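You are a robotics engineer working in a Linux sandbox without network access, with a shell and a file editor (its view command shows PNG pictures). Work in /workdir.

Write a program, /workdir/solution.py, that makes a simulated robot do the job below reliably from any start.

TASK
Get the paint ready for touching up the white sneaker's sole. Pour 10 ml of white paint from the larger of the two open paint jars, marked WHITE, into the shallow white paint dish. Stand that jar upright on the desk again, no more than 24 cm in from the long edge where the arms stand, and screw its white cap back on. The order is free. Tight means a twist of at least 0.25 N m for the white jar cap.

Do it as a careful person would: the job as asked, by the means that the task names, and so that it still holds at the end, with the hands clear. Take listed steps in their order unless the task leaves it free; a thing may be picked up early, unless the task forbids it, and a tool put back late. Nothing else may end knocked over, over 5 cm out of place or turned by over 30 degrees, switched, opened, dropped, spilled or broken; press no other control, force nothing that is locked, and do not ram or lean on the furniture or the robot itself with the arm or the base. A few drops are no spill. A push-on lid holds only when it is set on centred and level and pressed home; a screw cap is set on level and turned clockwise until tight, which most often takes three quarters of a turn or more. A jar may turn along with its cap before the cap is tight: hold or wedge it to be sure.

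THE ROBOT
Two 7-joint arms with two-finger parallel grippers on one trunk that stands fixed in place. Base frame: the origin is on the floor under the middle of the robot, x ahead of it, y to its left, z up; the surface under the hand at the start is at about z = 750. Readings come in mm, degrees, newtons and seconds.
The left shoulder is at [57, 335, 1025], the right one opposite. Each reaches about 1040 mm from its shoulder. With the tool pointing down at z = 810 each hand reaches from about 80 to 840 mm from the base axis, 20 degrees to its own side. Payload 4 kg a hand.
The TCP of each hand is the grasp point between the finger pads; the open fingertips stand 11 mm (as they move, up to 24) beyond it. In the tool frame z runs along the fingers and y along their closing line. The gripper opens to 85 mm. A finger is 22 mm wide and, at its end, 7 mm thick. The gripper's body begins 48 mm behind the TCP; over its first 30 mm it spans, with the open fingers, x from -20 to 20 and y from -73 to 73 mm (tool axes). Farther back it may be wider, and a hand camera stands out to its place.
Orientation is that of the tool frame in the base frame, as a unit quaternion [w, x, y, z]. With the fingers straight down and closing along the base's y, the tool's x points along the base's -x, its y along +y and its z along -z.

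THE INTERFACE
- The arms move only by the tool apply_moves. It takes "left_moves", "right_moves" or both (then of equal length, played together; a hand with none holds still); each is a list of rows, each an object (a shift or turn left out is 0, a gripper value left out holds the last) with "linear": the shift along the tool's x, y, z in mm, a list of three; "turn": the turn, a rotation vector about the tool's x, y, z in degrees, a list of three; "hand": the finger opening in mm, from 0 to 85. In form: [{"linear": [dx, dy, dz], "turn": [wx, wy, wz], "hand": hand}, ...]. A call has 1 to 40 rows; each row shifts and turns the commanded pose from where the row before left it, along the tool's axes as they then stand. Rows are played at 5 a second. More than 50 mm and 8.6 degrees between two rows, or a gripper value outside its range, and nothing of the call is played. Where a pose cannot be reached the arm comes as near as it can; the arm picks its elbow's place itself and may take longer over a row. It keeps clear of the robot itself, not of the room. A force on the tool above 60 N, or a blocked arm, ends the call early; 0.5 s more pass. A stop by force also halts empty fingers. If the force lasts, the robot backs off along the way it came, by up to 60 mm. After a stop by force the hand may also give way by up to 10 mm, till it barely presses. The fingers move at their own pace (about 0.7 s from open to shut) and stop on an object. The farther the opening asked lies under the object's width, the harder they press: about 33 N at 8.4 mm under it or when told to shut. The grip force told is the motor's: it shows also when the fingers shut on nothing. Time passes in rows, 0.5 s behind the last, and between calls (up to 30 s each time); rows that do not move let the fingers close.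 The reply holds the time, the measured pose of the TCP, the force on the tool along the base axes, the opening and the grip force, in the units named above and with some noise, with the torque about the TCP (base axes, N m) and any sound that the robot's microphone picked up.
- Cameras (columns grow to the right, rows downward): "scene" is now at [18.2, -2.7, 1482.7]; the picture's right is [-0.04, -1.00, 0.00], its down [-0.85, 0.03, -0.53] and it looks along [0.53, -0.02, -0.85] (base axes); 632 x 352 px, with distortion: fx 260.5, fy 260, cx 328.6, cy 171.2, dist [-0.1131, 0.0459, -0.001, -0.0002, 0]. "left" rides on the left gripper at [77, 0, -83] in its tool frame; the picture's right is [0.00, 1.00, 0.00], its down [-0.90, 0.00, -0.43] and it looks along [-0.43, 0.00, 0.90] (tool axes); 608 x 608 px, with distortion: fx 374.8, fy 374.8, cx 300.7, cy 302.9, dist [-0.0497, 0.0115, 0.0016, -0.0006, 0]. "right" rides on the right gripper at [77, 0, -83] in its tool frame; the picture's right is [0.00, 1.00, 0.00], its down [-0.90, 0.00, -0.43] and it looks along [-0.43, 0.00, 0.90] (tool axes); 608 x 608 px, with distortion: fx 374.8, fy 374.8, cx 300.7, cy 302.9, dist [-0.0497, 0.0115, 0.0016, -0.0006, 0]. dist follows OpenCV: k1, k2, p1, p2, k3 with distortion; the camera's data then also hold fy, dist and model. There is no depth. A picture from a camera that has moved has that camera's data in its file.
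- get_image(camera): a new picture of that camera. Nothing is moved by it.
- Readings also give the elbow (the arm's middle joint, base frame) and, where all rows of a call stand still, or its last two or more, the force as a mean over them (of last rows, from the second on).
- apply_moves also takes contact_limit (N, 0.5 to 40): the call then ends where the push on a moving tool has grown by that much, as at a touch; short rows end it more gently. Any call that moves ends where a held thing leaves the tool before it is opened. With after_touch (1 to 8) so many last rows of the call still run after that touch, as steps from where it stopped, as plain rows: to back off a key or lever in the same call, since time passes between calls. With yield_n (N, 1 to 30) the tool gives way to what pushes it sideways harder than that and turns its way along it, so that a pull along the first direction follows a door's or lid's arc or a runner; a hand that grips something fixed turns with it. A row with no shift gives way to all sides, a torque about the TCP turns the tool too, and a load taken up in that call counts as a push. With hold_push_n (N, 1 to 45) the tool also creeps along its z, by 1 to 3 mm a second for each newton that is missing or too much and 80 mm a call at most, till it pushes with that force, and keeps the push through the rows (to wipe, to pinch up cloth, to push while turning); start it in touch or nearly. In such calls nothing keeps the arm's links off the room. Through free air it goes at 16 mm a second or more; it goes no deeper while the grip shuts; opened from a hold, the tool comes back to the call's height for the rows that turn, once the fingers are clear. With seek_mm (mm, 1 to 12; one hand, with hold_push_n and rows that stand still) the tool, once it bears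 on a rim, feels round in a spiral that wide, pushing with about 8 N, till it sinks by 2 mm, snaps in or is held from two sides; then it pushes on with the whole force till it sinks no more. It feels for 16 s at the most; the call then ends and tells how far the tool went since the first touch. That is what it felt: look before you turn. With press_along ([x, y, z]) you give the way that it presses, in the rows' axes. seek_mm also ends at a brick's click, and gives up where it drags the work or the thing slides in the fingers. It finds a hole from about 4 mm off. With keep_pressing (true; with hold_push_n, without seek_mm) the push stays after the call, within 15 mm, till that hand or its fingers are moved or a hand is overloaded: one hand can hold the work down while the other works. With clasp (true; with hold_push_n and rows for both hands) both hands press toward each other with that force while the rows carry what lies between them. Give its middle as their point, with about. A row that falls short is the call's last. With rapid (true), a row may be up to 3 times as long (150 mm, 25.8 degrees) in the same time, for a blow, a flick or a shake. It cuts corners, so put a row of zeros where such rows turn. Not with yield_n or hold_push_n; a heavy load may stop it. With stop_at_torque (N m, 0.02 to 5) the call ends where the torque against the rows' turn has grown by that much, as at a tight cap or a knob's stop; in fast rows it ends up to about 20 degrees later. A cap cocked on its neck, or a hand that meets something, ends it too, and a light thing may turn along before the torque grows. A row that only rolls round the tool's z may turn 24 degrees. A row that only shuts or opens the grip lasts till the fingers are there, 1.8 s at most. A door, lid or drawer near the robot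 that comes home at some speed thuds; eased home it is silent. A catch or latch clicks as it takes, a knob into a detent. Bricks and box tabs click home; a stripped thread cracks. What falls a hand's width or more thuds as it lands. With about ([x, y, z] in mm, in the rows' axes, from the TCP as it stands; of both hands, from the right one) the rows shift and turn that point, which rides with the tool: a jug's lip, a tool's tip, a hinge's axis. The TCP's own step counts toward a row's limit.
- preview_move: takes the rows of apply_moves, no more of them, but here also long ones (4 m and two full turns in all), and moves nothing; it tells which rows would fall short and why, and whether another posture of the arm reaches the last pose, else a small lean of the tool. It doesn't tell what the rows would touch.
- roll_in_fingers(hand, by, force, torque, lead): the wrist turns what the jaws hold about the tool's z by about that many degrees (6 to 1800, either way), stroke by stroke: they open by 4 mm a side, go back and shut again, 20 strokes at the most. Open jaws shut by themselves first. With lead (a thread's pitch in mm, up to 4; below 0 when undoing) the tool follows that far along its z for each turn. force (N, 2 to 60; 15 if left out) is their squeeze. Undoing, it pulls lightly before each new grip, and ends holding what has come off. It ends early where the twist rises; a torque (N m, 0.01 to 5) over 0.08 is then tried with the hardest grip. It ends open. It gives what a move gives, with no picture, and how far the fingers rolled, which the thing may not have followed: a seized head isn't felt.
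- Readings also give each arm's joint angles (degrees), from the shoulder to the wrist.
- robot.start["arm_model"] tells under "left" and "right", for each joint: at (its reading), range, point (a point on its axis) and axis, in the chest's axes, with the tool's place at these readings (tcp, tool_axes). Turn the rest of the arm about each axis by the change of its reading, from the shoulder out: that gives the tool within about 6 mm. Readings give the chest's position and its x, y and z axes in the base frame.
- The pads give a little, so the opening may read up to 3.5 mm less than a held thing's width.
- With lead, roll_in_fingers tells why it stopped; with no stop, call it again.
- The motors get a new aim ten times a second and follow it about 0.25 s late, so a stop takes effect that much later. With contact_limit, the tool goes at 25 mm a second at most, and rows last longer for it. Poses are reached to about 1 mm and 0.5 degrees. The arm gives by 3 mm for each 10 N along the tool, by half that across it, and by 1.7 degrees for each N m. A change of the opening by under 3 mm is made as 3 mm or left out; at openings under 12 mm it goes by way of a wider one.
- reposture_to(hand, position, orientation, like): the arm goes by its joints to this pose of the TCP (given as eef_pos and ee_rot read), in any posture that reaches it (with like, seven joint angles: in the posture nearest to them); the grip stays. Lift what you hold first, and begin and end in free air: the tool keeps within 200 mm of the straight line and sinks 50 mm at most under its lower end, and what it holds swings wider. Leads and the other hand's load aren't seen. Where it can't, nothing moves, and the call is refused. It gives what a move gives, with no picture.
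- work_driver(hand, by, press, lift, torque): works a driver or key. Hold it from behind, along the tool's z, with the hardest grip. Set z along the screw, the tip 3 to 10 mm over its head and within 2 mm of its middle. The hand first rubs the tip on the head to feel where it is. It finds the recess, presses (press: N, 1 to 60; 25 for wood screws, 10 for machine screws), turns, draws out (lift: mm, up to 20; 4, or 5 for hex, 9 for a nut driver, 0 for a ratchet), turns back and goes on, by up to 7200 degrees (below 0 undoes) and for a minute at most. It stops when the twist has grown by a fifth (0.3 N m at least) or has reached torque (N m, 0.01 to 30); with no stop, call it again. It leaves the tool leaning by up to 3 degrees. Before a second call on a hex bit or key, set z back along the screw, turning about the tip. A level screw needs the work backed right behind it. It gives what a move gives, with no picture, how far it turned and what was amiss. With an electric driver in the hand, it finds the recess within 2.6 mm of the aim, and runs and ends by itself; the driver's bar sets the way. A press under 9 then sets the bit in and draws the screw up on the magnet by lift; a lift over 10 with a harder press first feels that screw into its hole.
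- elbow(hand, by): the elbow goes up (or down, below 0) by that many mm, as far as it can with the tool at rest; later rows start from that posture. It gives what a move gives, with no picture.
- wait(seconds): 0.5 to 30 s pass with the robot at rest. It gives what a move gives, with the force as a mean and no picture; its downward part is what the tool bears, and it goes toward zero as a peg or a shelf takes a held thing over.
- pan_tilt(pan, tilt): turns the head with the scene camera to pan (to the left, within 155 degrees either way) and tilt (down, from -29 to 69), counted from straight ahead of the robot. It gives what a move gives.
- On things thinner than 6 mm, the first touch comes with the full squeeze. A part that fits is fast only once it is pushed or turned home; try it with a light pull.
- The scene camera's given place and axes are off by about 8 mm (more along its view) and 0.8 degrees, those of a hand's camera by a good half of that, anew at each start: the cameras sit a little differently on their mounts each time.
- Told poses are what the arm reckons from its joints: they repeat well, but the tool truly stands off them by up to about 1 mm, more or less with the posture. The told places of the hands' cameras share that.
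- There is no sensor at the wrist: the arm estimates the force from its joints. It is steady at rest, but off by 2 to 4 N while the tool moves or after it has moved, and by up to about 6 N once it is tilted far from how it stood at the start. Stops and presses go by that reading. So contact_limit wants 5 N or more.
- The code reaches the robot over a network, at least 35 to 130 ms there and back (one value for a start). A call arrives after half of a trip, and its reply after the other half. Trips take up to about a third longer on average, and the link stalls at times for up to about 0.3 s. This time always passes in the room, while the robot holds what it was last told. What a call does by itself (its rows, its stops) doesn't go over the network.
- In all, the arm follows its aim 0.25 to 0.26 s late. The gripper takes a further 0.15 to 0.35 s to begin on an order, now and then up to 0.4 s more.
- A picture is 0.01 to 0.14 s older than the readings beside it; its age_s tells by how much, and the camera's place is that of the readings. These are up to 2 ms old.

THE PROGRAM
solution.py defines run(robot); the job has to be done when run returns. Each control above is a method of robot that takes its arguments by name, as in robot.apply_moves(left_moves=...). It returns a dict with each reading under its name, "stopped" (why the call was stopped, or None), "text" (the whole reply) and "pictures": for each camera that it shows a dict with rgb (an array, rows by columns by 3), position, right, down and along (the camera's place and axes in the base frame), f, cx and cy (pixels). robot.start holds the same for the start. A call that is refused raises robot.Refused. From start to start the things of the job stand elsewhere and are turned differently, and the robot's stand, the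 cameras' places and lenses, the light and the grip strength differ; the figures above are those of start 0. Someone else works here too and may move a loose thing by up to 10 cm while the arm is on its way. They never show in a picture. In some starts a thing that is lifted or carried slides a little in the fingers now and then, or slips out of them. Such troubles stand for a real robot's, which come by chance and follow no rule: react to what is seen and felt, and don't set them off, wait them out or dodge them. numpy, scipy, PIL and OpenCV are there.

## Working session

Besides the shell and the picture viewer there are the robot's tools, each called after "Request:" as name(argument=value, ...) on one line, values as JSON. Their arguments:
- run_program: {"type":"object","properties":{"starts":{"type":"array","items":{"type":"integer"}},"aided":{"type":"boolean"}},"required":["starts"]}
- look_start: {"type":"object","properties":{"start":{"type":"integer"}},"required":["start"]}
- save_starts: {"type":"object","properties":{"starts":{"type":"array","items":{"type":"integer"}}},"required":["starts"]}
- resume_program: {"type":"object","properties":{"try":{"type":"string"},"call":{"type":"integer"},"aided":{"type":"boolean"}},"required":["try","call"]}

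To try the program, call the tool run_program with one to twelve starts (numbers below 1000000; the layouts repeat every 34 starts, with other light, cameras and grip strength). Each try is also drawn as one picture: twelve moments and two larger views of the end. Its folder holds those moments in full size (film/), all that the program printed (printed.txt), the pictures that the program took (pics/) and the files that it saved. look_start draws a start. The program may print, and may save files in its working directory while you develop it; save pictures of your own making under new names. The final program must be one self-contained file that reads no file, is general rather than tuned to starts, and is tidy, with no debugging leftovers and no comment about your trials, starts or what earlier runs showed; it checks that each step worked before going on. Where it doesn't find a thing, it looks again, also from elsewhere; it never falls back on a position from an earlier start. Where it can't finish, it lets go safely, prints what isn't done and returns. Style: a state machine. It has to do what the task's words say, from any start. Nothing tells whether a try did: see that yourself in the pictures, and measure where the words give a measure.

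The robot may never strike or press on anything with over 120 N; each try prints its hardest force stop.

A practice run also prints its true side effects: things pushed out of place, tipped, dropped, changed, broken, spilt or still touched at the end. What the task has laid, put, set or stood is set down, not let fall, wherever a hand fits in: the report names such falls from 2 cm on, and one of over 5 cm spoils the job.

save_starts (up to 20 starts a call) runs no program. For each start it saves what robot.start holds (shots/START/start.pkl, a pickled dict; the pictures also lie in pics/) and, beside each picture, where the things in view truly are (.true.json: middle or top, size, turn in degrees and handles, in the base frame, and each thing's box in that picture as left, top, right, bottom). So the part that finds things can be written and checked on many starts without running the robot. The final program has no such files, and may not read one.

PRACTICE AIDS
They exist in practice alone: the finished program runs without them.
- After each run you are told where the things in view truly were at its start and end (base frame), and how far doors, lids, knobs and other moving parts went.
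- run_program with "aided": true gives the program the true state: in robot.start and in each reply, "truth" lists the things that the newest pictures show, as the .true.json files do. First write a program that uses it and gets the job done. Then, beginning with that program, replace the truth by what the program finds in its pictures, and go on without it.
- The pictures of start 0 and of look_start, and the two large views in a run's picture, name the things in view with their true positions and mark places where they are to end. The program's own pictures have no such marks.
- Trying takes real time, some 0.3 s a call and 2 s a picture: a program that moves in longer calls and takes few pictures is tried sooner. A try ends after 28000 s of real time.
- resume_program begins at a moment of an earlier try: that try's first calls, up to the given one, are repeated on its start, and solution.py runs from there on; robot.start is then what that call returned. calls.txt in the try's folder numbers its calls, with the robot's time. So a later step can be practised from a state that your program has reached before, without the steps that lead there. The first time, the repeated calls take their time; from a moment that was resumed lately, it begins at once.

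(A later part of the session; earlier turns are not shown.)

```bash
cd /workdir; cat src/30_vision.py src/35_display.py
```

```text
# ---------------------------------------------------------------- seeing

def sheet(centre, half, step, heading=0.0):
    """Level grid of points around `centre`, whose rows follow each other along `heading`."""
    a, b = (np.arange(-round(h / step), round(h / step) + 1) * step for h in half)
    return centre + a[:, None, None] * toward(heading) + b[None, :, None] * toward(heading + 90.0)


class View:
    """A picture. `mount` corrects the camera's told place (3 shifts, 3 turns)."""

    def __init__(self, picture, mount):
        self.picture = picture
        told = np.array([picture[axis] for axis in ('right', 'down', 'along')], float)
        self.position = picture['position'] + mount[:3] @ told
        self.axes = Rotation.from_rotvec(mount[3:], degrees=True).as_matrix() @ told

    def rgb(self):
        return np.asarray(self.picture['rgb'], np.float32)

    def shade(self):
        """Logarithm of the brightness, whose steps hardly depend on the light."""
        return cv2.GaussianBlur(np.log(self.rgb.mean(2) + 10.0), (0, 0), 0.6)

    def local(self, points):
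        return (points - self.position) @ self.axes.T

    def sample(self, image, points):
        """What `image` shows at a grid of points; NaN outside the picture."""
        lens, local = self.picture, self.local(points)
        x, y = (np.clip(local[..., i] / np.maximum(local[..., 2], 1.0), -1.5, 1.5) for i in (0, 1))
        k1, k2, p1, p2, k3 = lens['dist']
        r2 = x * x + y * y
        gain = 1.0 + r2 * (k1 + r2 * (k2 + r2 * k3))
        u = lens['f'] * (x * gain + 2 * p1 * x * y + p2 * (r2 + 2 * x * x)) + lens['cx']
        v = lens['fy'] * (y * gain + 2 * p2 * x * y + p1 * (r2 + 2 * y * y)) + lens['cy']
        return cv2.remap(image, u.astype(np.float32), v.astype(np.float32), cv2.INTER_LINEAR,
                         borderValue=(np.nan,) * 3)

    def cast(self, points, height):
        """Where the lines of sight through `points` pass `height`."""
        rays = points - self.position
        return self.position + rays * (height - self.position[2]) / rays[..., 2:]


def softened(field, floor):
    """Vectors along the first axis, cut to about unit length unless fainter than `floor`."""
    field = np.nan_to_num(field)
    return field / np.sqrt((field ** 2).sum(0) + floor ** 2)


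def doubled(field):
    """Plane vectors with their angles doubled, so that opposite ones become alike."""
    x, y = field
    return x * x - y * y, 2 * x * y


def rim_scores(view, kind, centre, half, close):
    """How well each point within `half` of `centre` does as the top centre of `kind`.

    From `close` by, the hand may shade a rim darker than the desk, so its outline counts too.
    """
    margin = int(kind.radius) + 6
    points = sheet(centre, np.add(half, margin), 1.0)
    offsets = np.mgrid[-margin:margin + 1, -margin:margin + 1]
    distance = np.hypot(*offsets) + 1e-6
    outward = offsets / distance

    def ring(radius, width=0.6):
        band = np.exp(-0.5 * ((distance - radius) / width) ** 2)
        return band / band.sum()

    def match(field, band, pattern):
        return sum(cv2.filter2D(f, -1, band * p) for f, p in zip(field, pattern))

    shade = cv2.GaussianBlur(view.shade, (0, 0), 0.4 * view.picture['f'] / view.local(centre)[2])
    shade = cv2.GaussianBlur(view.sample(shade, points), (3, 3), 0.5)
    slope = softened(np.gradient(shade), 0.012)
    scores = match(slope, sum(weight * ring(radius) for radius, weight in kind.edges), outward)
    if kind.ridge:
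        xx, xy, yy = (cv2.Sobel(shade, -1, n, 2 - n) / 4 for n in range(3))
        xx, xy, yy = softened([xx, np.sqrt(2) * xy, yy], 0.02)
        crest = match((yy - xx, -np.sqrt(2) * xy), ring(kind.rim), doubled(outward))
        scores += kind.ridge * (crest - scores)
    else:       # a closed top is plain inside its edge, and does not fade out as glare does
        inside = distance < kind.radius - 4.0
        scores -= 0.8 * cv2.filter2D((slope ** 2).sum(0), -1, inside / inside.sum())
        scores -= np.maximum(0.0, -0.3 - match(slope, ring(kind.radius + 4.0), outward))
    if close:
        scores = 0.4 * scores + 0.6 * match(doubled(slope), ring(kind.rim, 0.9), doubled(outward))
    return scores[margin:-margin, margin:-margin], points[margin:-margin, margin:-margin]


def is_white(view, kind, top):
    """Whether the thing at `top` has a bright rim and the colour of the desk around it."""
    circle = toward(np.arange(0.0, 360.0, 10.0))[None]
    inner, rim, around = (np.log(np.nanmedian(view.sample(view.rgb, points), (0, 1)) + 10.0)
                          for points in (sheet(top, (0.7 * kind.radius,) * 2, 2.0),
                                         top + (kind.radius - 2.0) * circle,
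                                         sheet(top, (90, 90), 9.0)))
    return np.ptp(inner - around) < 0.2 and np.mean(rim - around) > -0.7


def spots(view, kind, centre, half, level, close=False):
    """(score, top centre) of each `kind` that stands on `level` within `half` of `centre`."""
    centre = np.array([*centre[:2], level + kind.height])
    scores, points = rim_scores(view, kind, centre, half, close)
    found = []
    while scores.max() >= (0.33 if close else kind.score):
        best = np.unravel_index(scores.argmax(), scores.shape)
        if is_white(view, kind, points[best]):
            found.append((scores[best], points[best]))
        scores[apart(points, points[best]) < kind.radius] = -1.0
    return found


def spot_near(view, kind, top, rises=(0.0,)):
    """Top centre of the `kind` that a close look shows near `top`, or None."""
    found = [each for rise in rises
             for each in spots(view, kind, top, (30, 30), top[2] - kind.height + rise, close=True)]
    return max(found, key=lambda each: each[0], default=(0.0, None))[1]


def fit_rim(view, kind, top, shifts=np.eye(3)[:2]):
    """Refine the top centre of `kind` along the directions `shifts`."""
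    spokes = toward(np.arange(0.0, 360.0, 4.0))

    def misses(change):
        centre = top + change @ shifts
        miss = apart(view.cast(rim, centre[2]), centre) - kind.rim
        return np.r_[weights * miss, 0.01 * change]

    for reach in (2.5, 1.5, 1.0):
        tries = np.linspace(-reach, reach, 41)
        response = 0.0
        for edge, weight in kind.edges:
            inner, outer = (view.sample(view.shade, top + (edge + tries + side)[:, None, None] * spokes)
                            for side in (-0.5, 0.5))
            step = np.nan_to_num(outer - inner)
            response = response + weight * np.sign(step) * np.log1p(np.abs(step) / 0.03)
        rim = top + (kind.rim + tries[response.argmax(0)])[:, None] * spokes
        weights = np.clip(response.max(0) / 0.5, 0.0, 1.0)
        fit = optimize.least_squares(misses, np.zeros(len(shifts)), loss='cauchy', f_scale=0.3)
        top = top + fit.x @ shifts
    return top


def calibrate(sightings, height):
    """Camera mount and worst miss, from (view, seen top) pairs of one thing's top at `height`."""
    def misses(unknown):
        top = np.array([*unknown[6:], height])
        rows = []
        for view, seen in sightings:
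            seen = view.local(seen)
            ray = seen / np.linalg.norm(seen)
            miss = View(view.picture, unknown[:6]).local(top) - seen
            rows.append(miss - ray * (miss @ ray) * (1.0 - min(1.0, (120.0 / seen[2]) ** 2)))
        return np.r_[np.ravel(rows), unknown[:6] / (8.0, 8.0, 10.0, 1.0, 1.0, 1.0)]

    fit = optimize.least_squares(misses, np.r_[np.zeros(6), sightings[-1][1][:2]])
    return fit.x[:6], np.abs(fit.fun[:-6]).max()


def find_edge(views):
    """Where, along x, the bright desk begins."""
    rows = []
    for view in views:
        points = sheet(np.array([250.0, view.position[1], DESK]), (110, 220), 1.0)
        shade = view.sample(view.shade, points)
        rows.append(np.nan_to_num(np.minimum(shade[4:] - shade[:-4], 0.5)).mean(1))
    steps = np.mean(rows, 0)
    if steps.max() < 0.15:
        raise Trouble('the edge of the desk was not found')
    return np.average(points[2:-2, 0, 0], weights=steps > 0.8 * steps.max())


# ---------------------------------------------------------------- reading the scale

# The display's type, one mark to the millimetre: the ten digits and "g".
TYPE = """
...#####.... ....####.... ...#####.... ...#####.... ......####..
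..#######... ...#####.... ..########.. ..########.. .....#####..
..###..###.. .#######.... .####..###.. .####..###.. .....#####..
.###....###. .##..###.... .###....###. .###...####. ....######..
.###....###. .....###.... ........###. ........###. ...###.###..
.###....###. .....###.... .......####. .......###.. ...##..###..
.###....###. .....###.... .......###.. ....#####... ..###..###..
.###....###. .....###.... .....####... ....#####... .###...###..
.###....###. .....###.... ....####.... ....######.. .##....###..
.###....###. .....###.... ...####..... .......####. ###....###..
.###....###. .....###.... ..####...... ........###. ############
.###....###. .....###.... .####....... ###.....###. ############
..###..###.. .....###.... .####....... .###...####. .......###..
..########.. .##########. .##########. .#########.. .......###..
...######... .##########. .##########. ..#######... .......###..

.#########.. ....#####... .##########. ...######... ...#####.... ............
.#########.. ..########.. .##########. ..########.. ..#######... ............
.###........ ..###..###.. .####.#####. .###...####. .####.####.. ............
.###........ .###....#... .......###.. .###....###. .###...####. ....##......
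.###........ .###........ .......###.. .###....###. .###....###. ..##########
.###.###.... .###........ ......###... .###...###.. .###....###. ..####.#####
.#########.. .#########.. ......##.... ..#######... .###....###. .###....####
.##########. .#########.. .....###.... ..#######... .####..####. .###.....###
..#.....###. .###...####. ....###..... .####..###.. ..#########. .###.....###
........###. .###....###. ....###..... .###....###. ...####.###. .###.....###
........###. .###....###. ....###..... ###.....###. ........###. .###.....###
.##.....###. .###....###. ...###...... ####....###. ........##.. .###....####
.###...####. .####..####. ...###...... .###....###. .###...###.. .####...####
.#########.. ..########.. ...###...... .#########.. .########... ..##########
...######... ...######... ...###...... ..#######... ..######.... ...####..###
............ ............ ............ ............ ............ .........###
............ ............ ............ ............ ............ ...#....###.
............ ............ ............ ............ ............ ..###..####.
............ ............ ............ ............ ............ ..########..
............ ............ ............ ............ ............ .....###....
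"""


def glyphs():
    """The pictures of TYPE, dark on light, at two pixels to the millimetre."""
    pictures = []
    for block in TYPE.strip().split('\n\n'):
        for lines in zip(*map(str.split, block.splitlines())):
            light = np.ones((21, 12), np.float32)
            light[1:1 + len(lines)] = [[mark == '.' for mark in line] for line in lines]
            pictures.append(cv2.GaussianBlur(light.repeat(2, 0).repeat(2, 1), (0, 0), 1.0))
    return pictures


GLYPHS = glyphs()


class Display(NamedTuple):
    """The scale's display: its middle, the heading of its type's top, and what it shows."""
    at: np.ndarray
    heading: float
    grams: int

    @property
    def axes(self):
        """The directions behind the display and to its left."""
        return toward(self.heading + np.array([0.0, 90.0]))


def read_display(view, near, half, headings):
    """The Display within `half` of `near`, or None if none can be read."""
    grey, best = view.rgb.mean(2), (1.4, None)
    for heading in headings:
        points = sheet(near, np.add(half, (11, 21)), 0.5, heading + 180.0)
        patch = cv2.GaussianBlur(np.nan_to_num(view.sample(grey, points)), (0, 0), 0.7)
        *digits, unit = (cv2.matchTemplate(patch, glyph, cv2.TM_CCOEFF_NORMED) for glyph in GLYPHS)
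        digits = ndimage.maximum_filter(digits, (1, 3, 3))
        total = unit[:, 60:] + digits.max(0)[:, 24:-36]
        row, column = np.unravel_index(total.argmax(), total.shape)
        if total[row, column] <= best[0]:
            continue
        tens, ones = digits[:, row, column], digits[:, row, column + 24]
        contrast = [patch[row + 4:row + 32, c + 2:c + 22].std() for c in (column, column + 24)]
        middle = points[row + 21, column + 42]
        if contrast[0] < 0.3 * contrast[1]:
            best = total[row, column], Display(points[row + 21, column + 54], heading, ones.argmax())
        elif min(tens.max(), ones.max()) > 0.7:
            best = total[row, column], Display(middle, heading, 10 * tens.argmax() + ones.argmax())
    return best[1]
```

```bash
cd /workdir; cat src/40_job.py
```

```text
# ---------------------------------------------------------------- the job

class State(enum.Enum):
    CALIBRATE = enum.auto()
    FIND_SCALE = enum.auto()
    SURVEY = enum.auto()
    DISH_TO_SCALE = enum.auto()
    POUR = enum.auto()
    STAND_JAR = enum.auto()
    DISH_HOME = enum.auto()
    FETCH_CAP = enum.auto()
    CLOSE_JAR = enum.auto()
    DONE = enum.auto()


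POUR_HEADING = -100.0   # from here the camera sees the display past the fingers
REST_TILT = 22.0        # no paint runs out at this tilt of the jar
STROKE = (-62.0, -118.0)    # headings between which the right hand clears the left
TIGHT = 0.42            # N m: the twist asked for, and the uncertainty of the readings
LEAST_TURN = 150.0      # a cap that stops after a smaller turn sits askew
VIEWPOINTS = ((0, 0, 0), (50, -60, -10), (-15, 40, -50))    # shifts of a repeated look
PARK = Pose(np.array([330.0, 480.0, 1020.0]), -90.0, 90.0)  # where the left hand waits
READY = Pose(np.array([450.0, -200.0, 1050.0]), -90.0, 90.0)    # where the right arm unwinds


def stroke(first, last):
    """Rows that roll a hand that points down from one heading to another."""
    return [{'turn': [0.0, 0.0, (first - last) / 8]}] * 8


class Job:
    """What is known of the desk, and one method for each state."""

    def __init__(self, robot):
        self.rig = Rig(robot)
        self.right, self.left = Arm(self.rig, 'right'), Arm(self.rig, 'left')
        self.mount = np.zeros(6)    # correction of the right camera's place
        self.looks = 0              # how often something was looked for in vain
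        self.plan = self.display = None
        self.tops = {}              # top centre of each kind, as last seen
        self.load = self.inside = self.pitch = None     # what the right hand holds, and how
        self.way_back = []          # poses that lead the load back to the bare desk
        self.left_way_back = []
        self.home, self.dish_turn = None, 0.0
        self.tare = self.grams = None
        self.tilt, self.cap_turn = REST_TILT + 10.0, 0.0
        self.poured = self.dish_back = self.covered = self.tight = False

    # ---- looking

    def view(self):
        return View(self.rig.picture('right'), self.mount)

    def look_down(self, at, pitch=90.0):
        """A picture from high over the desk, from elsewhere if the last look failed."""
        pose = Pose(at + VIEWPOINTS[self.looks % len(VIEWPOINTS)], -90.0, pitch)
        self.right.travel(self.right.within_reach(pose), opening=85.0)
        return self.view()

    def unwind(self):
        """Bring the right arm back to the posture with the elbow high."""
        try:
            self.right.travel(READY)
        except Trouble:
            if self.right.pose.at[2] < TRAVEL - 15.0:
                raise
        self.right.reposture(READY, like=(0, 20, -30, 85, 10, 75, -115))

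    def scan(self):
        """(view, middle of what it covers) along the strip, and of the scale once it is known."""
        if self.display:
            platform = self.display.at + 85.0 * self.display.axes[0]
            places = [(self.plan.edge + 155.0, y) for y in np.linspace(225.0, platform[1] + 50.0, 7)]
            places.append((platform[0], platform[1] + 20.0))
        else:
            places = [(380.0, y) for y in np.linspace(225.0, -375.0, 5)]
        self.unwind()
        return [(self.look_down(np.array([x, y + 7.0, 1010.0])), np.array([x, y, DESK]))
                for x, y in reversed(places)]

    def level(self, place):
        """Height of what a thing at `place` stands on."""
        if self.display:
            behind, beside = self.display.axes @ (place - self.display.at)
            if -30.0 < behind < 200.0 and abs(beside) < 85.0:
                return SCALE
        return DESK

    def best(self, kind, scan, dish=None):
        """(rank, top centre, view) of the best `kind` in a scan. Paint in `dish` is no cap."""
        found = [(-np.inf, None, None)]
        for view, middle in scan:
            for level in {DESK, self.level(middle)}:
                for score, top in spots(view, kind, middle, (190, 105), level):
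                    beyond = max(0.0, top[0] - self.plan.edge - STRIP) if level == DESK else 0.0
                    if self.level(top) == level and (dish is None or apart(top, dish) > 40.0):
                        found.append((score - 0.003 * beyond, top, view))
        return max(found, key=lambda each: each[0])

    def check(self, kind, within):
        """Make sure from close by that `kind` is still `within` of where it was seen."""
        view = self.view()
        top = spot_near(view, kind, self.tops[kind])
        if top is None or apart(top, self.tops[kind]) > within:
            self.looks += 1
            raise Trouble(f'the {kind.name} is not where it was seen')
        return view, top

    def sight(self, kind, within=15.0):
        """Measure from close by where `kind` is."""
        view, top = self.check(kind, within)
        self.tops[kind] = fit_rim(view, kind, top)

    def others(self, *kinds):
        return [(kind, top) for kind, top in self.tops.items() if kind not in kinds]

    # ---- taking, carrying and putting down

    def take(self, kind, pose):
        """Grip `kind` in `pose`, corrected by a close look and checked by a closer one."""
        expected = self.tops[kind]
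        self.right.travel(pose.shifted(70.0 * UP), opening=kind.opening)
        self.sight(kind)
        pose = pose.shifted(self.tops[kind] - expected)
        hover = pose.at_height(self.tops[kind][2] + tip_reach(kind.opening) + 11.0)
        self.right.move(hover)
        self.right.settle(hover)
        self.check(kind, 4.0)
        if self.right.push(pose, step=5.0, contact_limit=8.0):
            raise Trouble(f'the fingers met something on the way to the {kind.name}')
        self.right.grasp(kind)
        self.right.watch(kind)
        self.load, self.pitch = kind, pose.pitch
        self.inside = self.right.axes.T @ (self.tops[kind] - self.right.pose.at) * (1.0, 0.0, 1.0)

    def holding(self, place, foot, heading):
        """The pose that holds the load upright over `place`, its foot at the height `foot`."""
        top = np.array([*place[:2], foot + self.load.height])
        return Pose(top, heading, self.pitch).bringing(self.inside, top)

    def lane(self, pose):
        """Poses from the low route up to `pose`, which lies over the scale."""
        gate = (self.plan.edge + 150.0, pose.at[1])
        return [self.holding(gate, DESK + LIFT, pose.heading),
                pose.shifted([self.plan.edge + 210.0 - pose.at[0], 0.0, 0.0]), pose]

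    def lift(self):
        """Lift the load, and bring it out to the strip if it stood on the scale."""
        up = self.right.pose.shifted(LIFT * UP)
        if self.level(self.tops[self.load]) == SCALE:
            self.way_back = self.lane(up)[::-1]
        self.right.move(up, step=9.0)
        self.come_back()

    def carry(self, goal):
        """Carry the load low along the strip, round the other things."""
        way = self.plan.route(self.right.pose, goal, self.load, self.others(self.load))
        self.right.move(*way, step=30.0)

    def go_in(self, poses):
        """Follow `poses` to where the load cannot simply be put down."""
        self.way_back = poses[::-1]
        self.right.move(*poses, step=25.0, turn=6.0)

    def come_back(self):
        poses, self.way_back = self.way_back, []
        if poses:
            self.right.move(*poses, step=25.0, turn=6.0)

    def put_down(self):
        """Lower the load until it stands, let go and draw the hand up."""
        kind, pose = self.load, self.right.pose
        top = pose.at + pose.axes @ self.inside
        top[2] = self.level(top) + kind.height
        self.right.watch(None)
        self.right.push(pose.bringing(self.inside, top - 2.0 * UP), step=2.5, contact_limit=6.0)
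        self.tops[kind], self.way_back = top, []
        self.let_go()

    def let_go(self):
        opening = self.load.opening if self.load else float(np.clip(self.right.opening, 64.0, 85.0))
        self.load = None
        self.right.open(opening)
        self.right.move(self.right.pose.shifted(70.0 * UP), step=25.0)

    def move_dish(self, place, turn=None):
        """Take the dish to `place`, keeping count of how far it has been turned."""
        take, leave = self.plan.transfer(DISH, self.tops[DISH], place, self.others(DISH), turn)
        self.take(DISH, take)
        if self.home is None:
            self.home = self.tops[DISH]
        try:
            self.lift()
            goal = self.holding(place, self.level(place) + LIFT, leave.heading)
            if self.level(place) == SCALE:
                self.carry(self.lane(goal)[0])
                self.go_in(self.lane(goal))
            else:
                self.carry(goal)
        finally:
            self.dish_turn += self.right.pose.heading - take.heading
        self.put_down()

    def recover(self):
        """Put down whatever is held, and take both hands clear."""
        def unload():
            if self.load:
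                self.right.pause(3)
                if self.right.has(self.load):
                    self.come_back()
                    self.put_down()

        def rise():
            if self.right.pose.at[2] < TRAVEL - 5.0:
                self.let_go()
                self.right.move(self.right.above(self.right.pose))

        self.right.watch(None)
        for step in (self.release_jar, unload, rise):
            try:
                step()
            except Trouble as trouble:
                print(f'While getting clear: {trouble}')
        self.load, self.way_back = None, []

    # ---- states: getting to know the desk

    def calibrate(self):
        """Find the desk's edge, and the camera's true place from several looks at the cap."""
        self.mount = np.zeros(6)
        self.left.reposture(PARK, like=(-50, 16, -40, 105, 12, 66, 100))
        scan = self.scan()
        self.looks += 1
        self.plan = Planner(self.right, find_edge([view for view, _ in scan]))
        _, top, view = self.best(CAP, scan, self.best(DISH, scan)[1])
        if top is None:
            raise Trouble('the cap was not found')
        sightings = [(view, fit_rim(view, CAP, top, np.eye(3)))]
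        for heading, ahead in ((-90.0, 45.0), (0.0, 0.0), (90.0, 45.0)):
            pose = Pose(top, heading, 90.0).bringing(np.array([ahead, 0.0, 70.0]), top)
            (self.right.move if len(sightings) > 1 else self.right.travel)(pose)
            view = self.view()
            seen = spot_near(view, CAP, top, rises=range(-9, 10, 3))
            if seen is None:
                raise Trouble('the cap is not where it was seen')
            sightings.append((view, fit_rim(view, CAP, seen, np.eye(3))))
        self.mount, worst = calibrate(sightings, DESK + CAP.height)
        if worst > 1.5:
            raise Trouble('the looks at the cap do not agree')
        self.plan.edge = find_edge([View(view.picture, self.mount) for view, _ in scan])
        self.looks = 0
        return State.FIND_SCALE

    def find_scale(self):
        """Look along the back of the strip for the scale's display."""
        for y in np.arange(-630.0, 200.0, 150.0):
            view = self.look_down(np.array([self.plan.edge + 200.0, y, 1020.0]), pitch=80.0)
            near = np.array([self.plan.edge + 300.0, view.position[1], SCALE])
            self.display = read_display(view, near, (120, 150), range(-30, 31, 3))
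            if self.display:
                self.plan.lane = self.display.at[1]
                return State.SURVEY
        self.looks += 1
        raise Trouble('the scale was not found')

    def survey(self):
        """See where everything is now, and choose what to do next."""
        scan = self.scan()
        dish = self.best(DISH, scan)[1]
        if self.covered and not self.tight:
            self.covered = self.best(LID, scan, dish)[0] > self.best(CAP, scan, dish)[0]
        kinds = (LID,) if self.covered else (JAR, CAP)
        found = {DISH: dish, **{kind: self.best(kind, scan, dish)[1] for kind in kinds}}
        missing = [kind.name for kind, top in found.items() if top is None]
        if missing:
            self.looks += 1
            raise Trouble(f'not found: {", ".join(missing)}')
        self.tops = found
        if not self.poured:
            return State.POUR if apart(found[DISH], self.pan()) < 10.0 else State.DISH_TO_SCALE
        if not self.covered and self.room(found[JAR]) < 0.0:
            return State.STAND_JAR
        if not self.dish_back:
            return State.DISH_HOME
        if not self.tight:
            return State.CLOSE_JAR if self.covered else State.FETCH_CAP
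        within = found[LID][0] + LID.radius < self.plan.edge + STRIP
        return State.DONE if within else State.STAND_JAR

    # ---- states: measuring out the paint

    def pan(self):
        """Where the dish's top is to be on the scale: behind and beside the display."""
        return self.display.at + (82.0, 50.0) @ self.display.axes + DISH.height * UP

    def dish_to_scale(self):
        self.move_dish(self.pan())
        return State.SURVEY

    def tilted(self, tilt):
        """The pose that tilts the jar by `tilt`, its lip over the dish and its foot clear."""
        dish, ahead = self.tops[DISH], toward(POUR_HEADING)
        upright = tool_axes(POUR_HEADING, self.pitch)
        lip = self.inside - upright.T @ ((JAR.radius - 2.0) * ahead)
        foot = self.inside - upright.T @ (JAR.radius * ahead + JAR.height * UP)
        pose = Pose(dish, POUR_HEADING, self.pitch - tilt).bringing(lip, dish - 9.0 * ahead)
        return pose.at_height(dish[2] + 15.0 - (pose.axes @ foot)[2])

    def weigh(self, tilt, least, most):
        """Hold the jar at `tilt` and read the scale; ease it back if that makes no sense."""
        for held in (tilt, tilt, max(tilt - 25.0, REST_TILT), REST_TILT, REST_TILT + 4.0):
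            self.right.move(self.tilted(held), turn=5.0, still=5)
            shown = read_display(self.view(), self.display.at, (10, 14), [self.display.heading])
            if shown and least <= shown.grams <= most:
                return shown.grams
        raise Trouble('the scale shows no sensible weight')

    def dose(self):
        """Tilt the jar on, a little each time the paint stops running, until enough is out."""
        if self.tare is None:
            weights = [self.weigh(REST_TILT + more, 5, 80) for more in range(0, 10, 2)]
            self.tare = self.grams = int(np.median(weights))
        tilt = REST_TILT
        while True:
            before = self.grams
            self.grams = self.weigh(tilt, before - 1, before + 8)
            missing = self.tare + DOSE - self.grams
            if missing < 1.0:
                if tilt == REST_TILT:
                    return
                tilt = REST_TILT
                continue
            if tilt > REST_TILT and self.grams <= before:
                self.tilt += 4.0 if missing > 8.0 else 2.0 if missing > 4.0 else 1.0
            if self.tilt > 90.0:
                raise Trouble('no more paint runs out')
            tilt = self.tilt

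    def pour(self):
        self.take(JAR, self.plan.grip_for(JAR, self.tops[JAR], self.others(JAR), POUR_HEADING))
        self.lift()
        way = self.lane(self.tilted(REST_TILT).shifted(-28.0 * toward(POUR_HEADING)))
        self.carry(way[0])
        self.go_in(way)
        self.sight(DISH)
        self.way_back = self.lane(self.tilted(REST_TILT))[::-1]
        self.dose()
        self.poured = True
        self.come_back()
        return State.STAND_JAR

    # ---- states: clearing up

    def room(self, top):
        """By how much a jar at `top` has the room that both hands need to close it."""
        depth = top[0] - self.plan.edge
        dish = self.tops[DISH] if self.dish_back else self.home
        return min(depth - 45.0, 165.0 - depth, top[1] - 45.0, 250.0 - top[1],
                   apart(top, dish) - 110.0, apart(top, self.tops.get(CAP, dish)) - 80.0,
                   max(top[1] - dish[1] - 70.0, abs(top[0] - dish[0]) - 125.0))

    def stand_jar(self):
        """Stand the jar where it can be closed."""
        kind = LID if self.covered else JAR
        places = [np.array([self.plan.edge + depth, y, DESK + kind.height])
                  for y in range(60, 240, 10) for depth in (110, 90, 130, 70, 145)]
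        place = max(places, key=lambda top: min(self.room(top), 22.0))
        things = self.others(kind)
        leave = self.plan.grip_for(kind, place, things, -60.0)
        if not self.load:
            self.take(kind, self.plan.grip_for(kind, self.tops[kind], things, leave.heading))
            self.lift()
        self.carry(self.holding(place, DESK + LIFT, leave.heading))
        self.put_down()
        return State.SURVEY

    def dish_home(self):
        """Put the dish back as it stood, or as near to that as there is room."""
        def misfit(place):
            gaps = [apart(place, top) - kind.radius for kind, top in self.others(DISH)]
            return apart(place, self.home) + 5.0 * max(0.0, DISH.radius + 10.0 - min(gaps))

        places = sheet(self.home, (30, 30), 10.0).reshape(-1, 3)
        self.move_dish(min(places, key=misfit), turn=-self.dish_turn)
        self.sight(DISH, within=30.0)
        self.dish_back = True
        return State.SURVEY

    # ---- states: closing the jar

    def fetch_cap(self):
        """Bring the cap up beside the jar, take a close look at the jar and hold the cap over it."""
        heading = STROKE[0]
        self.take(CAP, self.plan.grip_for(CAP, self.tops[CAP], self.others(CAP), heading))
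        self.lift()
        beside = self.holding(self.tops[JAR] - 65.0 * toward(heading), DESK + LIFT, heading)
        self.carry(beside)
        self.sight(JAR)
        over = self.holding(self.tops[JAR], DESK + JAR.height + 6.0, heading)
        self.tops[LID] = self.tops[JAR] + (LID.height - JAR.height) * UP
        self.covered, self.cap_turn = True, 0.0
        self.go_in([beside, beside.at_height(over.at[2]), over])
        return State.CLOSE_JAR

    def steady_jar(self):
        """Take the jar low down with the left hand, from the side."""
        ahead = toward(PARK.heading)
        hold = Pose(self.tops[LID] - 12.0 * ahead, PARK.heading, 22.0).at_height(DESK + 22.0)
        back = hold.shifted(25.0 * UP - 70.0 * ahead)
        high = back.shifted(110.0 * UP - 40.0 * ahead)._replace(pitch=45.0)
        self.left_way_back = [back, high, PARK]
        self.left.move(high, back, opening=70.0)
        if self.left.push(hold, step=5.0, contact_limit=12.0):
            raise Trouble('the left hand met something on the way to the jar')
        self.left.settle(hold)
        self.left.grasp(JAR)

    def release_jar(self):
        poses, self.left_way_back = self.left_way_back, []
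        if poses:
            self.left.open(70.0)
            self.left.move(poses[0], step=15.0)
            self.left.move(*poses[1:])

    def seat_cap(self):
        """Lower the cap onto the neck, and feel for the neck if the cap lands on the rim."""
        seated = self.holding(self.tops[LID], DESK + LID.height - self.load.height, STROKE[0])
        self.right.watch(None)
        if self.load is CAP:
            self.right.settle(seated.at_height(self.right.pose.at[2]))
        self.right.push(seated.shifted(-3.0 * UP), step=1.5, contact_limit=5.0)
        if self.right.pose.at[2] > seated.at[2] + 3.5:
            self.right.play([{}] * 3, hold_push_n=8.0, seek_mm=4.0)
        if self.right.pose.at[2] > seated.at[2] + 3.5 or not self.right.has(CAP):
            raise Trouble('the cap does not go over the neck')
        self.load, self.way_back = None, []
        return seated.shifted((self.right.pose.at - seated.at) * (1.0, 1.0, 0.0))

    def regrip(self, pose):
        """Let go of the cap, swing round to `pose` and grip it again."""
        self.right.open(52.0)
        over = pose.shifted(5.0 * UP)
        self.right.move(over._replace(heading=self.right.pose.heading), over, pose, step=3.0)
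        self.right.settle(pose, within=0.8)
        self.right.grasp(CAP)

    def turn_cap(self, rows, **options):
        before = self.right.pose.heading
        stopped = self.right.play(rows, **options)
        self.cap_turn += before - self.right.pose.heading
        if not self.left.has(JAR):
            raise Trouble('the jar slipped in the left hand')
        return stopped

    def twist(self):
        """The torque between cap and jar, as the mean of what the two arms feel."""
        return (self.right.read('ft_torque')[2] - self.left.read('ft_torque')[2]) / 2

    def bears_twist(self):
        """Turn on in small steps; tell whether the cap stands well over the twist asked for."""
        slack = self.twist()
        for _ in range(int(STROKE[0] - STROKE[1]) // 4):
            self.turn_cap([{'turn': [0.0, 0.0, 2.0]}] * 2 + [{}] * 2)
            if self.twist() - slack > TIGHT:
                return True
        return False

    def screw_on(self, start):
        """Turn the cap, stroke by stroke from `start`, until it bears the twist."""
        for _ in range(10):
            if self.turn_cap(stroke(*STROKE), hold_push_n=5.0, stop_at_torque=TIGHT):
                self.regrip(start)
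                if self.bears_twist():
                    return
            self.regrip(start)
        raise Trouble('the cap does not get tight')

    def screw_off(self, start):
        """Turn the cap back until it lies loose on the neck."""
        for _ in range(int(self.cap_turn / (STROKE[0] - STROKE[1])) + 2):
            self.regrip(start._replace(heading=STROKE[1]))
            self.turn_cap(stroke(*STROKE[::-1]), hold_push_n=2.0)
        self.cap_turn = 0.0

    def close_jar(self):
        """Hold the jar, seat the cap and screw it on."""
        if not self.load:
            self.take(LID, grip_pose(LID, self.tops[LID], STROKE[0], 90.0))
        self.steady_jar()
        start = self.seat_cap()
        self.screw_on(start)
        if self.cap_turn < LEAST_TURN:
            self.screw_off(start)
            raise Trouble('the cap jammed early, so it sat askew')
        self.tight = True
        self.let_go()
        self.release_jar()
        return State.SURVEY

    def undone(self):
        steps = (('pouring 10 ml of paint into the dish', self.poured),
                 ('putting the dish back', self.dish_back or self.home is None),
                 ('screwing the cap on tight', self.tight))
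        return [step for step, done in steps if not done] + ['seeing the shut jar stand near the edge']


def run(robot):
    job = Job(robot)
    steps = {State.CALIBRATE: job.calibrate, State.FIND_SCALE: job.find_scale,
             State.SURVEY: job.survey, State.DISH_TO_SCALE: job.dish_to_scale,
             State.POUR: job.pour, State.STAND_JAR: job.stand_jar,
             State.DISH_HOME: job.dish_home, State.FETCH_CAP: job.fetch_cap,
             State.CLOSE_JAR: job.close_jar}
    state, visits = State.CALIBRATE, collections.Counter()
    while state is not State.DONE:
        visits[state] += 1
        if visits[state] > (40 if state is State.SURVEY else 10):
            job.recover()
            print('Not done:', '; '.join(job.undone()))
            return
        try:
            state = steps[state]()
        except Trouble as trouble:
            print(f'{state.name}: {trouble}')
            job.recover()
            if state is State.POUR and not job.poured:
                state = State.FIND_SCALE
            elif job.display:
                state = State.SURVEY
    print(f'Done: {job.grams - job.tare} g of paint are in the dish, and the jar is shut tight.')
```

```bash
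cd /workdir; ls runs | tail -12; for s in 205 219 220; do echo == $s; cat runs/021_start$s/printed.txt; ls runs/021_start$s; done; cat dev/c1.py dev/vis.py; cat dev/harness.py
```

```text
019_start10
019_start4
020_start10
020_start4
021_start205
021_start206
021_start210
021_start215
021_start217
021_start218
021_start219
021_start220
== 205
[70s #41] DISH_TO_SCALE: the dish is not where it was seen
[414s #274] SURVEY: not found: cap on the jar
[434s #292] Done: 12 g of paint are in the dish, and the jar is shut tight.
calls.txt
film
film.png
log.txt
pics
printed.txt
solution.py
== 219
[238s #170] DISH_HOME: the dish is not where it was seen
[424s #291] Done: 13 g of paint are in the dish, and the jar is shut tight.
calls.txt
film
film.png
log.txt
pics
printed.txt
solution.py
== 220
[65s #41] DISH_TO_SCALE: the dish is not where it was seen
[159s #104] POUR: the jar slipped in the fingers
[221s #153] POUR: the jar slipped in the fingers
[275s #192] POUR: the jar slipped in the fingers
[371s #275] POUR: the jar slipped in the fingers
[420s #310] STAND_JAR: the jar slipped in the fingers
[471s #346] DISH_HOME: the dish slipped in the fingers
[504s #371] SURVEY: not found: dish
[676s #490] Done: 12 g of paint are in the dish, and the jar is shut tight.
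calls.txt
film
film.png
log.txt
pics
printed.txt
solution.py
from vis import *
import json,sys,re,os,functools
@functools.lru_cache(None)
def index(run):
    d=f'/workdir/runs/{run}'
    calls=[int(l.split()[0]) for l in open(d+'/calls.txt') if 'get_image' in l]
    fs=sorted((f for f in os.listdir(d+'/pics') if f.endswith('.png') and not f.startswith('000')),key=lambda f:int(f.split('_')[0]))
    return dict(zip(calls,[d+'/pics/'+f for f in fs]))
def pic(run,n):
    f=index(run)[n]
    p=json.load(open(f[:-3]+'json'))
    for k in ('position','right','down','along'): p[k]=np.array(p[k])
    p['rgb']=cv2.imread(f)[:,:,::-1].copy(); return p
if __name__=='__main__':
    ims=[pic('013_start7',257)['rgb'][:,:,::-1],pic('013_start8',67)['rgb'][:,:,::-1],pic('013_start7',172)['rgb'][:,:,::-1],pic('013_start7',140)['rgb'][:,:,::-1]]
    grid(ims,2,'/workdir/v/m.png')
import pickle,glob,cv2,numpy as np
def load(f): return pickle.load(open(f,'rb'))
def grid(ims,cols,out):
    H=max(i.shape[0] for i in ims); W=max(i.shape[1] for i in ims)
    ims=[cv2.copyMakeBorder(i if i.ndim==3 else cv2.cvtColor(i,cv2.COLOR_GRAY2BGR),0,H-i.shape[0],0,W-i.shape[1],cv2.BORDER_CONSTANT) for i in ims]
    while len(ims)%cols: ims.append(np.zeros_like(ims[0]))
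    cv2.imwrite(out,np.vstack([np.hstack(ims[i:i+cols]) for i in range(0,len(ims),cols)]))
def crop(rgb,cx,cy,rx,ry=None,S=2,label=None):
    ry=ry or rx
    im=cv2.getRectSubPix(np.ascontiguousarray(rgb[:,:,::-1]),(int(2*rx),int(2*ry)),(float(cx),float(cy))); im=cv2.resize(im,None,fx=S,fy=S,interpolation=cv2.INTER_CUBIC)
    if label: cv2.putText(im,str(label),(3,16),0,0.55,(0,255,255),2)
    return im
def project(p,X):
    X=np.asarray(X,float)-p['position']; z=X@p['along']; x=X@p['right']/z; y=X@p['down']/z
    k1,k2,p1,p2,k3=p['dist']; r2=x*x+y*y; g=1+r2*(k1+r2*(k2+r2*k3))
    return np.stack([p['f']*(x*g+2*p1*x*y+p2*(r2+2*x*x))+p['cx'],p['fy']*(y*g+p1*(r2+2*y*y)+2*p2*x*y)+p['cy']],-1)


# ---- development harness
import pickle, traceback, time as _time, builtins
_run = run
_LOG = []
def _log(*a):
    with open('log.txt', 'a') as f: f.write(' '.join(str(x) for x in a) + '\n')
def _r(x, n=1): return np.round(np.asarray(x, float), n).tolist()
class _Proxy:
    def __init__(self, robot):
        self._r, self.start, self.Refused, self.n, self.truth, self.last = robot, robot.start, robot.Refused, 0, {}, robot.start
    def __getattr__(self, name):
        def call(**a):
            r = getattr(self._r, name)(**a); self.n += 1
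            for t in r.get('truth', ()): self.truth[t['name']] = t
            if name == 'get_image':
                T = [(t['name'][-4:].strip(), t['centre'], t['tilt']) for t in r.get('truth', ()) if t['name'] in ('white paint jar', 'white paint dish', 'white jar cap')]
                _log(f'#{self.n} pic', T or '')
                return r
            self.last = r
            for side in ('right', 'left'):
                if side + '_moves' in a or a.get('hand') == side:
                    A = Rotation.from_quat(np.roll(r[side + '_ee_rot'], -1)).as_matrix(); h = np.degrees(np.arctan2(A[0, 1], -A[1, 1])); p = np.degrees(np.arctan2(-A[2, 2], A[:, 2] @ toward(h)))
                    _log(f"#{self.n} {r['time']:.1f} {side[0]} n{len(a.get(side + '_moves', []))}", _r(r[side + '_eef_pos']), round(h, 1), round(p, 1), 'w', r[side + '_gripper_width'], r[side + '_grasp_force'], 'F', r[side + '_ft_force'], 'Tz', r[side + '_ft_torque'][2], 'J', np.round(r[side + '_joint angles']).astype(int).tolist(), (r['stopped'] or '')[:110])
            return r
        return call
_P = [None]
def _wrap(cls, name, show):
    f = getattr(cls, name)
    def g(self, *a, **k):
        out = f(self, *a, **k); show(self, out, *a); return out
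    setattr(cls, name, g)
_NAME = {'jar': 'white paint jar', 'dish': 'white paint dish', 'cap': 'white jar cap', 'cap on the jar': 'white jar cap'}
def _err(kind, top):
    t = _P[0].truth.get(_NAME[kind.name])
    return ('err', _r(top[:2] - t['centre'][:2])) if t and top is not None else ''
_wrap(Job, 'best', lambda j, o, kind, *a: _log('   best', kind.name, round(float(o[0]), 2), o[1] is not None and _r(o[1]), _err(kind, o[1])))
_wrap(Job, 'sight', lambda j, o, kind: _log('   sight', kind.name, _r(j.tops[kind]), _err(kind, j.tops[kind])))
_wrap(Job, 'check', lambda j, o, kind, w: _log('   check', kind.name, _r(o[1] - j.tops[kind])))
_wrap(Job, 'weigh', lambda j, o, tilt, *a: _log('   weigh', tilt, o))
_wrap(Job, 'turn_cap', lambda j, o, *a: _log('   cap_turn', round(j.cap_turn), 'twist', round(j.twist(), 2)))
_spot = spot_near
def spot_near(view, kind, top, rises=(0.0,)):
    _log('   spot', kind.name, round(float(max(rim_scores(view, kind, top + r * UP, (30, 30), True)[0].max() for r in rises)), 2))
    return _spot(view, kind, top, rises)
_read = read_display
def read_display(*a):
    r = _read(*a); _log('   display', r and (_r(r.at), r.heading, int(r.grams))); return r
_cal = calibrate
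def calibrate(*a):
    r = _cal(*a); _log('   mount', _r(r[0], 2), round(r[1], 2)); return r
for _s in ('calibrate', 'find_scale', 'survey', 'dish_to_scale', 'pour', 'stand_jar', 'dish_home', 'fetch_cap', 'close_jar', 'recover'):
    def _mk(name, f):
        def g(self):
            _log('==', name, self.plan and round(self.plan.edge, 1)); return f(self)
        return g
    setattr(Job, _s, _mk(_s, getattr(Job, _s)))
def print(*a):
    _log('!!', *a); builtins.print(f"[{_P[0].last.get('time', 0):.0f}s #{_P[0].n}]", *a)
def run(robot):
    _P[0] = _Proxy(robot)
    try: _run(_P[0])
    except Exception: print(traceback.format_exc()[-700:])
```

```bash
cd /workdir; grep -n -B22 -A28 '!! SURVEY' runs/021_start205/log.txt | cut -c1-150; echo; grep -B14 -A5 '!! DISH_HOME' runs/021_start219/log.txt | cut -c1-150; echo;  grep -B22 -A24 '!! SURVEY' runs/021_start220/log.txt | cut -c1-150
```

```text
378-#256 389.3 l n9 [330.4, 480.5, 1019.7] -89.8 89.8 w 70.4 0.0 F [-1.3, -1.0, 1.0] Tz -0.02 J [-67, 5, -40, 108, 3, 69, 116] 
379-== survey 204.7
380-#257 393.1 r n12 [449.8, -199.1, 1050.8] -89.6 90.2 w 64.4 0.1 F [-0.7, -0.2, 0.0] Tz 0.06 J [44, 15, 33, 90, -9, 77, -99] 
381-#258 396.7 r n0 [449.7, -199.2, 1049.6] -89.9 89.9 w 64.4 0.1 F [-1.1, 0.4, -0.4] Tz 0.01 J [-2, 17, -27, 88, 8, 77, -116] 
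382-#259 400.7 r n13 [569.5, -728.2, 999.5] -90.3 90.2 w 85.3 0.0 F [-0.2, 0.7, 0.8] Tz 0.11 J [-41, 53, -12, 32, 10, 95, -56] 
383-#260 pic 
384-#261 403.1 r n4 [410.3, -753.8, 999.8] -89.8 90.2 w 85.3 0.2 F [-0.1, 1.1, 0.6] Tz 0.09 J [-59, 36, -16, 66, 9, 80, -46] 
385-#262 pic 
386-#263 404.7 r n4 [409.5, -597.9, 1000.6] -89.8 89.8 w 85.3 0.0 F [-0.2, 0.6, 0.6] Tz -0.07 J [-50, 21, -18, 90, 7, 70, -59] 
387-#264 pic 
388-#265 407.0 r n4 [409.8, -443.5, 999.2] -90.0 90.1 w 85.3 0.0 F [-0.6, 0.1, 1.5] Tz 0.08 J [-36, 13, -22, 102, 5, 66, -77] 
389-#266 pic 
390-#267 408.8 r n4 [409.6, -290.0, 1000.2] -90.0 89.8 w 85.3 0.1 F [-0.5, 0.1, 1.0] Tz 0.1 J [-20, 11, -31, 105, 6, 66, -103] 
391-#268 pic 
392-#269 410.5 r n4 [410.3, -135.9, 1000.0] -90.0 90.0 w 85.3 0.0 F [-0.7, -0.8, -0.6] Tz 0.07 J [2, 19, -36, 96, 12, 68, -131] 
393-#270 pic 
394-#271 412.1 r n4 [409.4, 18.3, 1000.3] -90.2 89.9 w 85.3 0.0 F [-0.6, -0.1, 0.1] Tz 0.02 J [24, 32, -35, 78, 18, 76, -150] 
395-#272 pic 
396-#273 413.7 r n4 [409.6, 171.6, 1000.8] -90.2 90.1 w 85.3 0.0 F [-1.4, -0.4, 1.3] Tz -0.03 J [44, 48, -31, 47, 22, 90, -156] 
397-#274 pic 
398-   best dish 0.63 [259.7, -251.0, 779.0] 
399-   best cap on the jar -inf False 
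400:!! SURVEY: not found: cap on the jar
401-== recover 204.7
402-== survey 204.7
403-#275 417.1 r n9 [451.3, -199.9, 1050.6] -90.1 90.4 w 85.3 0.0 F [-0.7, 2.4, 0.7] Tz 0.04 J [-7, 18, -34, 88, 10, 77, -118] 
404-#276 418.3 r n0 [450.0, -199.6, 1049.8] -90.2 90.2 w 85.3 0.1 F [-0.8, 0.8, 0.4] Tz 0.09 J [-3, 17, -28, 88, 8, 77, -116] 
405-#277 421.3 r n12 [576.1, -683.2, 961.4] -90.0 89.8 w 85.3 0.0 F [-0.8, 1.4, 0.8] Tz 0.11 J [-39, 49, -13, 48, 10, 84, -61] 
406-#278 pic 
407-#279 423.3 r n6 [344.1, -651.1, 959.9] -90.0 89.8 w 85.3 0.0 F [0.7, 0.3, 1.8] Tz -0.01 J [-61, 22, -17, 97, 7, 62, -48] 
408-#280 pic 
409-#281 425.2 r n4 [344.9, -498.3, 960.4] -90.0 90.2 w 85.3 0.1 F [-0.6, -1.1, 1.1] Tz 0.14 J [-48, 10, -20, 113, 4, 58, -64] 
410-#282 pic 
411-#283 426.9 r n4 [344.2, -344.1, 960.4] -89.6 89.9 w 85.3 0.1 F [-0.7, 0.2, 0.3] Tz 0.06 J [-30, 5, -29, 120, 3, 56, -90] 
412-#284 pic 
413-#285 429.3 r n4 [346.0, -190.7, 960.3] -90.3 90.1 w 85.3 0.1 F [-0.1, 0.0, 1.5] Tz 0.01 J [-11, 11, -42, 115, 9, 57, -126] 
414-#286 pic 
415-#287 430.9 r n4 [343.9, -36.2, 959.9] -90.0 89.8 w 85.3 0.1 F [0.0, 0.0, 0.1] Tz 0.19 J [16, 24, -42, 100, 18, 63, -154] 
416-#288 pic 
417-#289 432.7 r n4 [345.0, 117.9, 960.6] -89.9 90.2 w 85.3 0.1 F [-1.1, -0.4, 0.0] Tz 0.11 J [37, 39, -38, 75, 24, 74, -165] 
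418-#290 pic 
419-#291 434.4 r n4 [340.1, 263.0, 960.0] -89.9 90.2 w 85.3 0.0 F [-0.1, -0.1, 0.9] Tz 0.09 J [57, 57, -30, 36, 24, 91, -163] 
420-#292 pic 
421-   best dish 0.69 [259.7, -252.0, 779.0] 
422-   best cap on the jar 0.93 [279.7, 221.0, 796.0] 
423-!! Done: 12 g of paint are in the dish, and the jar is shut tight.

   best dish 0.77 [637.5, -751.6, 797.0] 
   best jar 0.77 [324.5, 171.0, 792.0] 
   best cap 0.9 [380.5, 80.2, 762.0] 
== dish_home 256.5
#165 234.5 r n24 [637.1, -752.2, 855.7] -149.8 109.9 w 85.2 0.0 F [0.1, 0.3, 0.5] Tz -0.17 J [-50, 64, -21, 39, 0, 72, -108] 
#166 pic 
   spot dish 0.72
   check dish [-2.0, -3.0, 0.0]
   sight dish [635.9, -754.0, 797.0] 
#167 235.4 r n1 [636.8, -753.9, 821.2] -150.1 110.4 w 85.2 0.3 F [-2.9, 0.3, 1.0] Tz -0.27 J [-51, 66, -20, 43, -1, 66, -106] 
#168 237.0 r n1 [636.3, -753.1, 816.4] -150.2 109.8 w 85.2 0.0 F [-0.5, -3.2, 2.3] Tz 0.02 J [-51, 66, -20, 43, 0, 66, -107] 
#169 237.9 r n1 [635.8, -753.8, 819.4] -149.7 109.8 w 85.2 0.0 F [-0.5, -3.4, 0.4] Tz -0.09 J [-51, 67, -20, 41, -1, 68, -106] 
#170 pic 
   spot dish 0.68
!! DISH_HOME: the dish is not where it was seen
== recover 256.5
#171 238.8 r n1 [635.8, -753.9, 819.7] -149.7 109.8 w 85.2 0.1 F [-0.7, -3.6, 0.2] Tz -0.08 J [-51, 67, -20, 41, -1, 68, -106] 
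#172 240.7 r n3 [635.0, -753.6, 889.0] -149.7 109.9 w 85.2 0.0 F [-1.6, -0.3, 0.3] Tz -0.04 J [-51, 63, -22, 37, 0, 75, -108] 
#173 242.0 r n3 [599.5, -727.5, 950.8] -149.7 90.3 w 85.2 0.2 F [-0.3, -1.3, -0.3] Tz -0.13 J [-39, 58, -12, 31, 10, 92, -116] 
== survey 256.5

== survey 203.2
#354 486.8 r n32 [449.8, -198.4, 1049.2] -89.8 89.9 w 85.2 0.0 F [-0.2, 0.5, -0.5] Tz -0.14 J [-10, 19, -39, 88, 12, 78, -120] 
#355 488.0 r n0 [449.8, -199.1, 1050.2] -89.7 90.0 w 85.2 0.0 F [0.6, 0.6, 0.3] Tz -0.19 J [-2, 17, -27, 88, 8, 77, -116] 
#356 491.8 r n12 [588.0, -701.3, 1000.6] -90.2 89.9 w 85.2 0.0 F [-0.3, 1.8, -0.7] Tz -0.12 J [-38, 53, -12, 33, 10, 95, -58] 
#357 pic 
#358 494.0 r n4 [409.6, -703.1, 998.5] -90.2 90.0 w 85.2 0.1 F [1.2, 2.0, 0.4] Tz -0.12 J [-56, 31, -16, 75, 8, 75, -50] 
#359 pic 
#360 496.2 r n4 [407.5, -557.9, 1000.3] -90.2 90.1 w 85.2 0.0 F [0.6, 0.7, -1.2] Tz -0.11 J [-48, 18, -20, 94, 6, 68, -63] 
#361 pic 
#362 497.7 r n4 [406.4, -411.5, 1000.3] -89.8 90.0 w 85.2 0.1 F [-0.1, 0.4, 0.3] Tz -0.16 J [-33, 11, -24, 104, 5, 66, -82] 
#363 pic 
#364 499.9 r n4 [409.2, -266.2, 999.9] -89.8 89.9 w 85.2 0.1 F [-0.8, 0.9, 1.1] Tz -0.12 J [-17, 12, -32, 104, 7, 66, -108] 
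#365 pic 
#366 501.2 r n4 [408.5, -119.7, 1000.0] -90.0 89.8 w 85.2 0.1 F [0.3, 0.6, -0.1] Tz -0.09 J [4, 20, -37, 95, 13, 69, -134] 
#367 pic 
#368 502.6 r n4 [409.0, 25.2, 1000.1] -90.1 89.8 w 85.2 0.0 F [0.6, 1.7, 0.4] Tz -0.13 J [25, 32, -35, 77, 18, 76, -150] 
#369 pic 
#370 504.0 r n4 [408.0, 172.2, 1002.0] -90.2 90.5 w 85.2 0.1 F [-0.1, 1.2, -0.1] Tz -0.05 J [44, 48, -32, 47, 23, 89, -157] 
#371 pic 
   best dish -inf False 
   best jar 0.79 [311.2, 70.1, 792.0] 
   best cap 0.96 [331.2, 178.0, 762.0] 
!! SURVEY: not found: dish
== recover 203.2
== survey 203.2
#372 508.2 r n9 [450.7, -198.3, 1049.4] -90.2 90.2 w 85.2 0.0 F [-0.3, 1.5, -0.7] Tz -0.08 J [-8, 18, -36, 88, 11, 78, -119] 
#373 510.1 r n0 [449.9, -199.7, 1049.6] -90.0 90.2 w 85.2 0.1 F [0.2, 2.0, 0.0] Tz -0.08 J [-3, 17, -29, 88, 8, 77, -116] 
#374 512.8 r n11 [573.7, -634.6, 961.1] -90.1 90.2 w 85.2 0.1 F [1.0, 1.3, 0.5] Tz -0.17 J [-38, 45, -16, 57, 11, 80, -66] 
#375 pic 
#376 514.8 r n6 [342.9, -602.6, 959.3] -90.1 89.6 w 85.2 0.2 F [-0.4, 0.9, -1.2] Tz -0.11 J [-56, 18, -16, 103, 6, 60, -52] 
#377 pic 
#378 516.3 r n4 [343.0, -457.6, 960.4] -90.2 89.8 w 85.2 0.1 F [0.0, -0.5, -1.6] Tz -0.07 J [-43, 8, -21, 116, 3, 57, -69] 
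#379 pic 
#380 518.5 r n4 [343.9, -312.8, 960.3] -89.7 90.0 w 85.2 0.0 F [-1.0, 0.1, 0.4] Tz -0.14 J [-25, 4, -30, 120, 3, 56, -96] 
#381 pic 
#382 520.0 r n4 [342.9, -165.1, 960.6] -89.7 90.2 w 85.2 0.0 F [-0.2, 0.2, 0.3] Tz -0.15 J [-6, 13, -42, 113, 10, 58, -131] 
#383 pic 
#384 521.4 r n4 [343.7, -20.1, 960.0] -90.3 89.8 w 85.2 0.0 F [-0.7, 3.2, 0.5] Tz -0.04 J [19, 26, -41, 98, 18, 64, -155] 
#385 pic 
#386 522.8 r n4 [343.3, 125.3, 959.7] -90.3 89.8 w 85.2 0.1 F [-0.8, 0.4, 0.2] Tz -0.13 J [38, 40, -38, 73, 24, 75, -166] 
#387 pic 
#388 524.4 r n4 [338.6, 263.4, 961.4] -89.8 90.2 w 85.2 0.0 F [-0.6, -0.5, -0.7] Tz -0.08 J [56, 57, -32, 35, 26, 92, -164] 
#389 pic 
   best dish 0.75 [259.2, -113.9, 779.0] 
   best jar 0.72 [311.2, 70.1, 792.0] 
   best cap 0.97 [330.2, 179.0, 762.0] 
== dish_home 203.2
```

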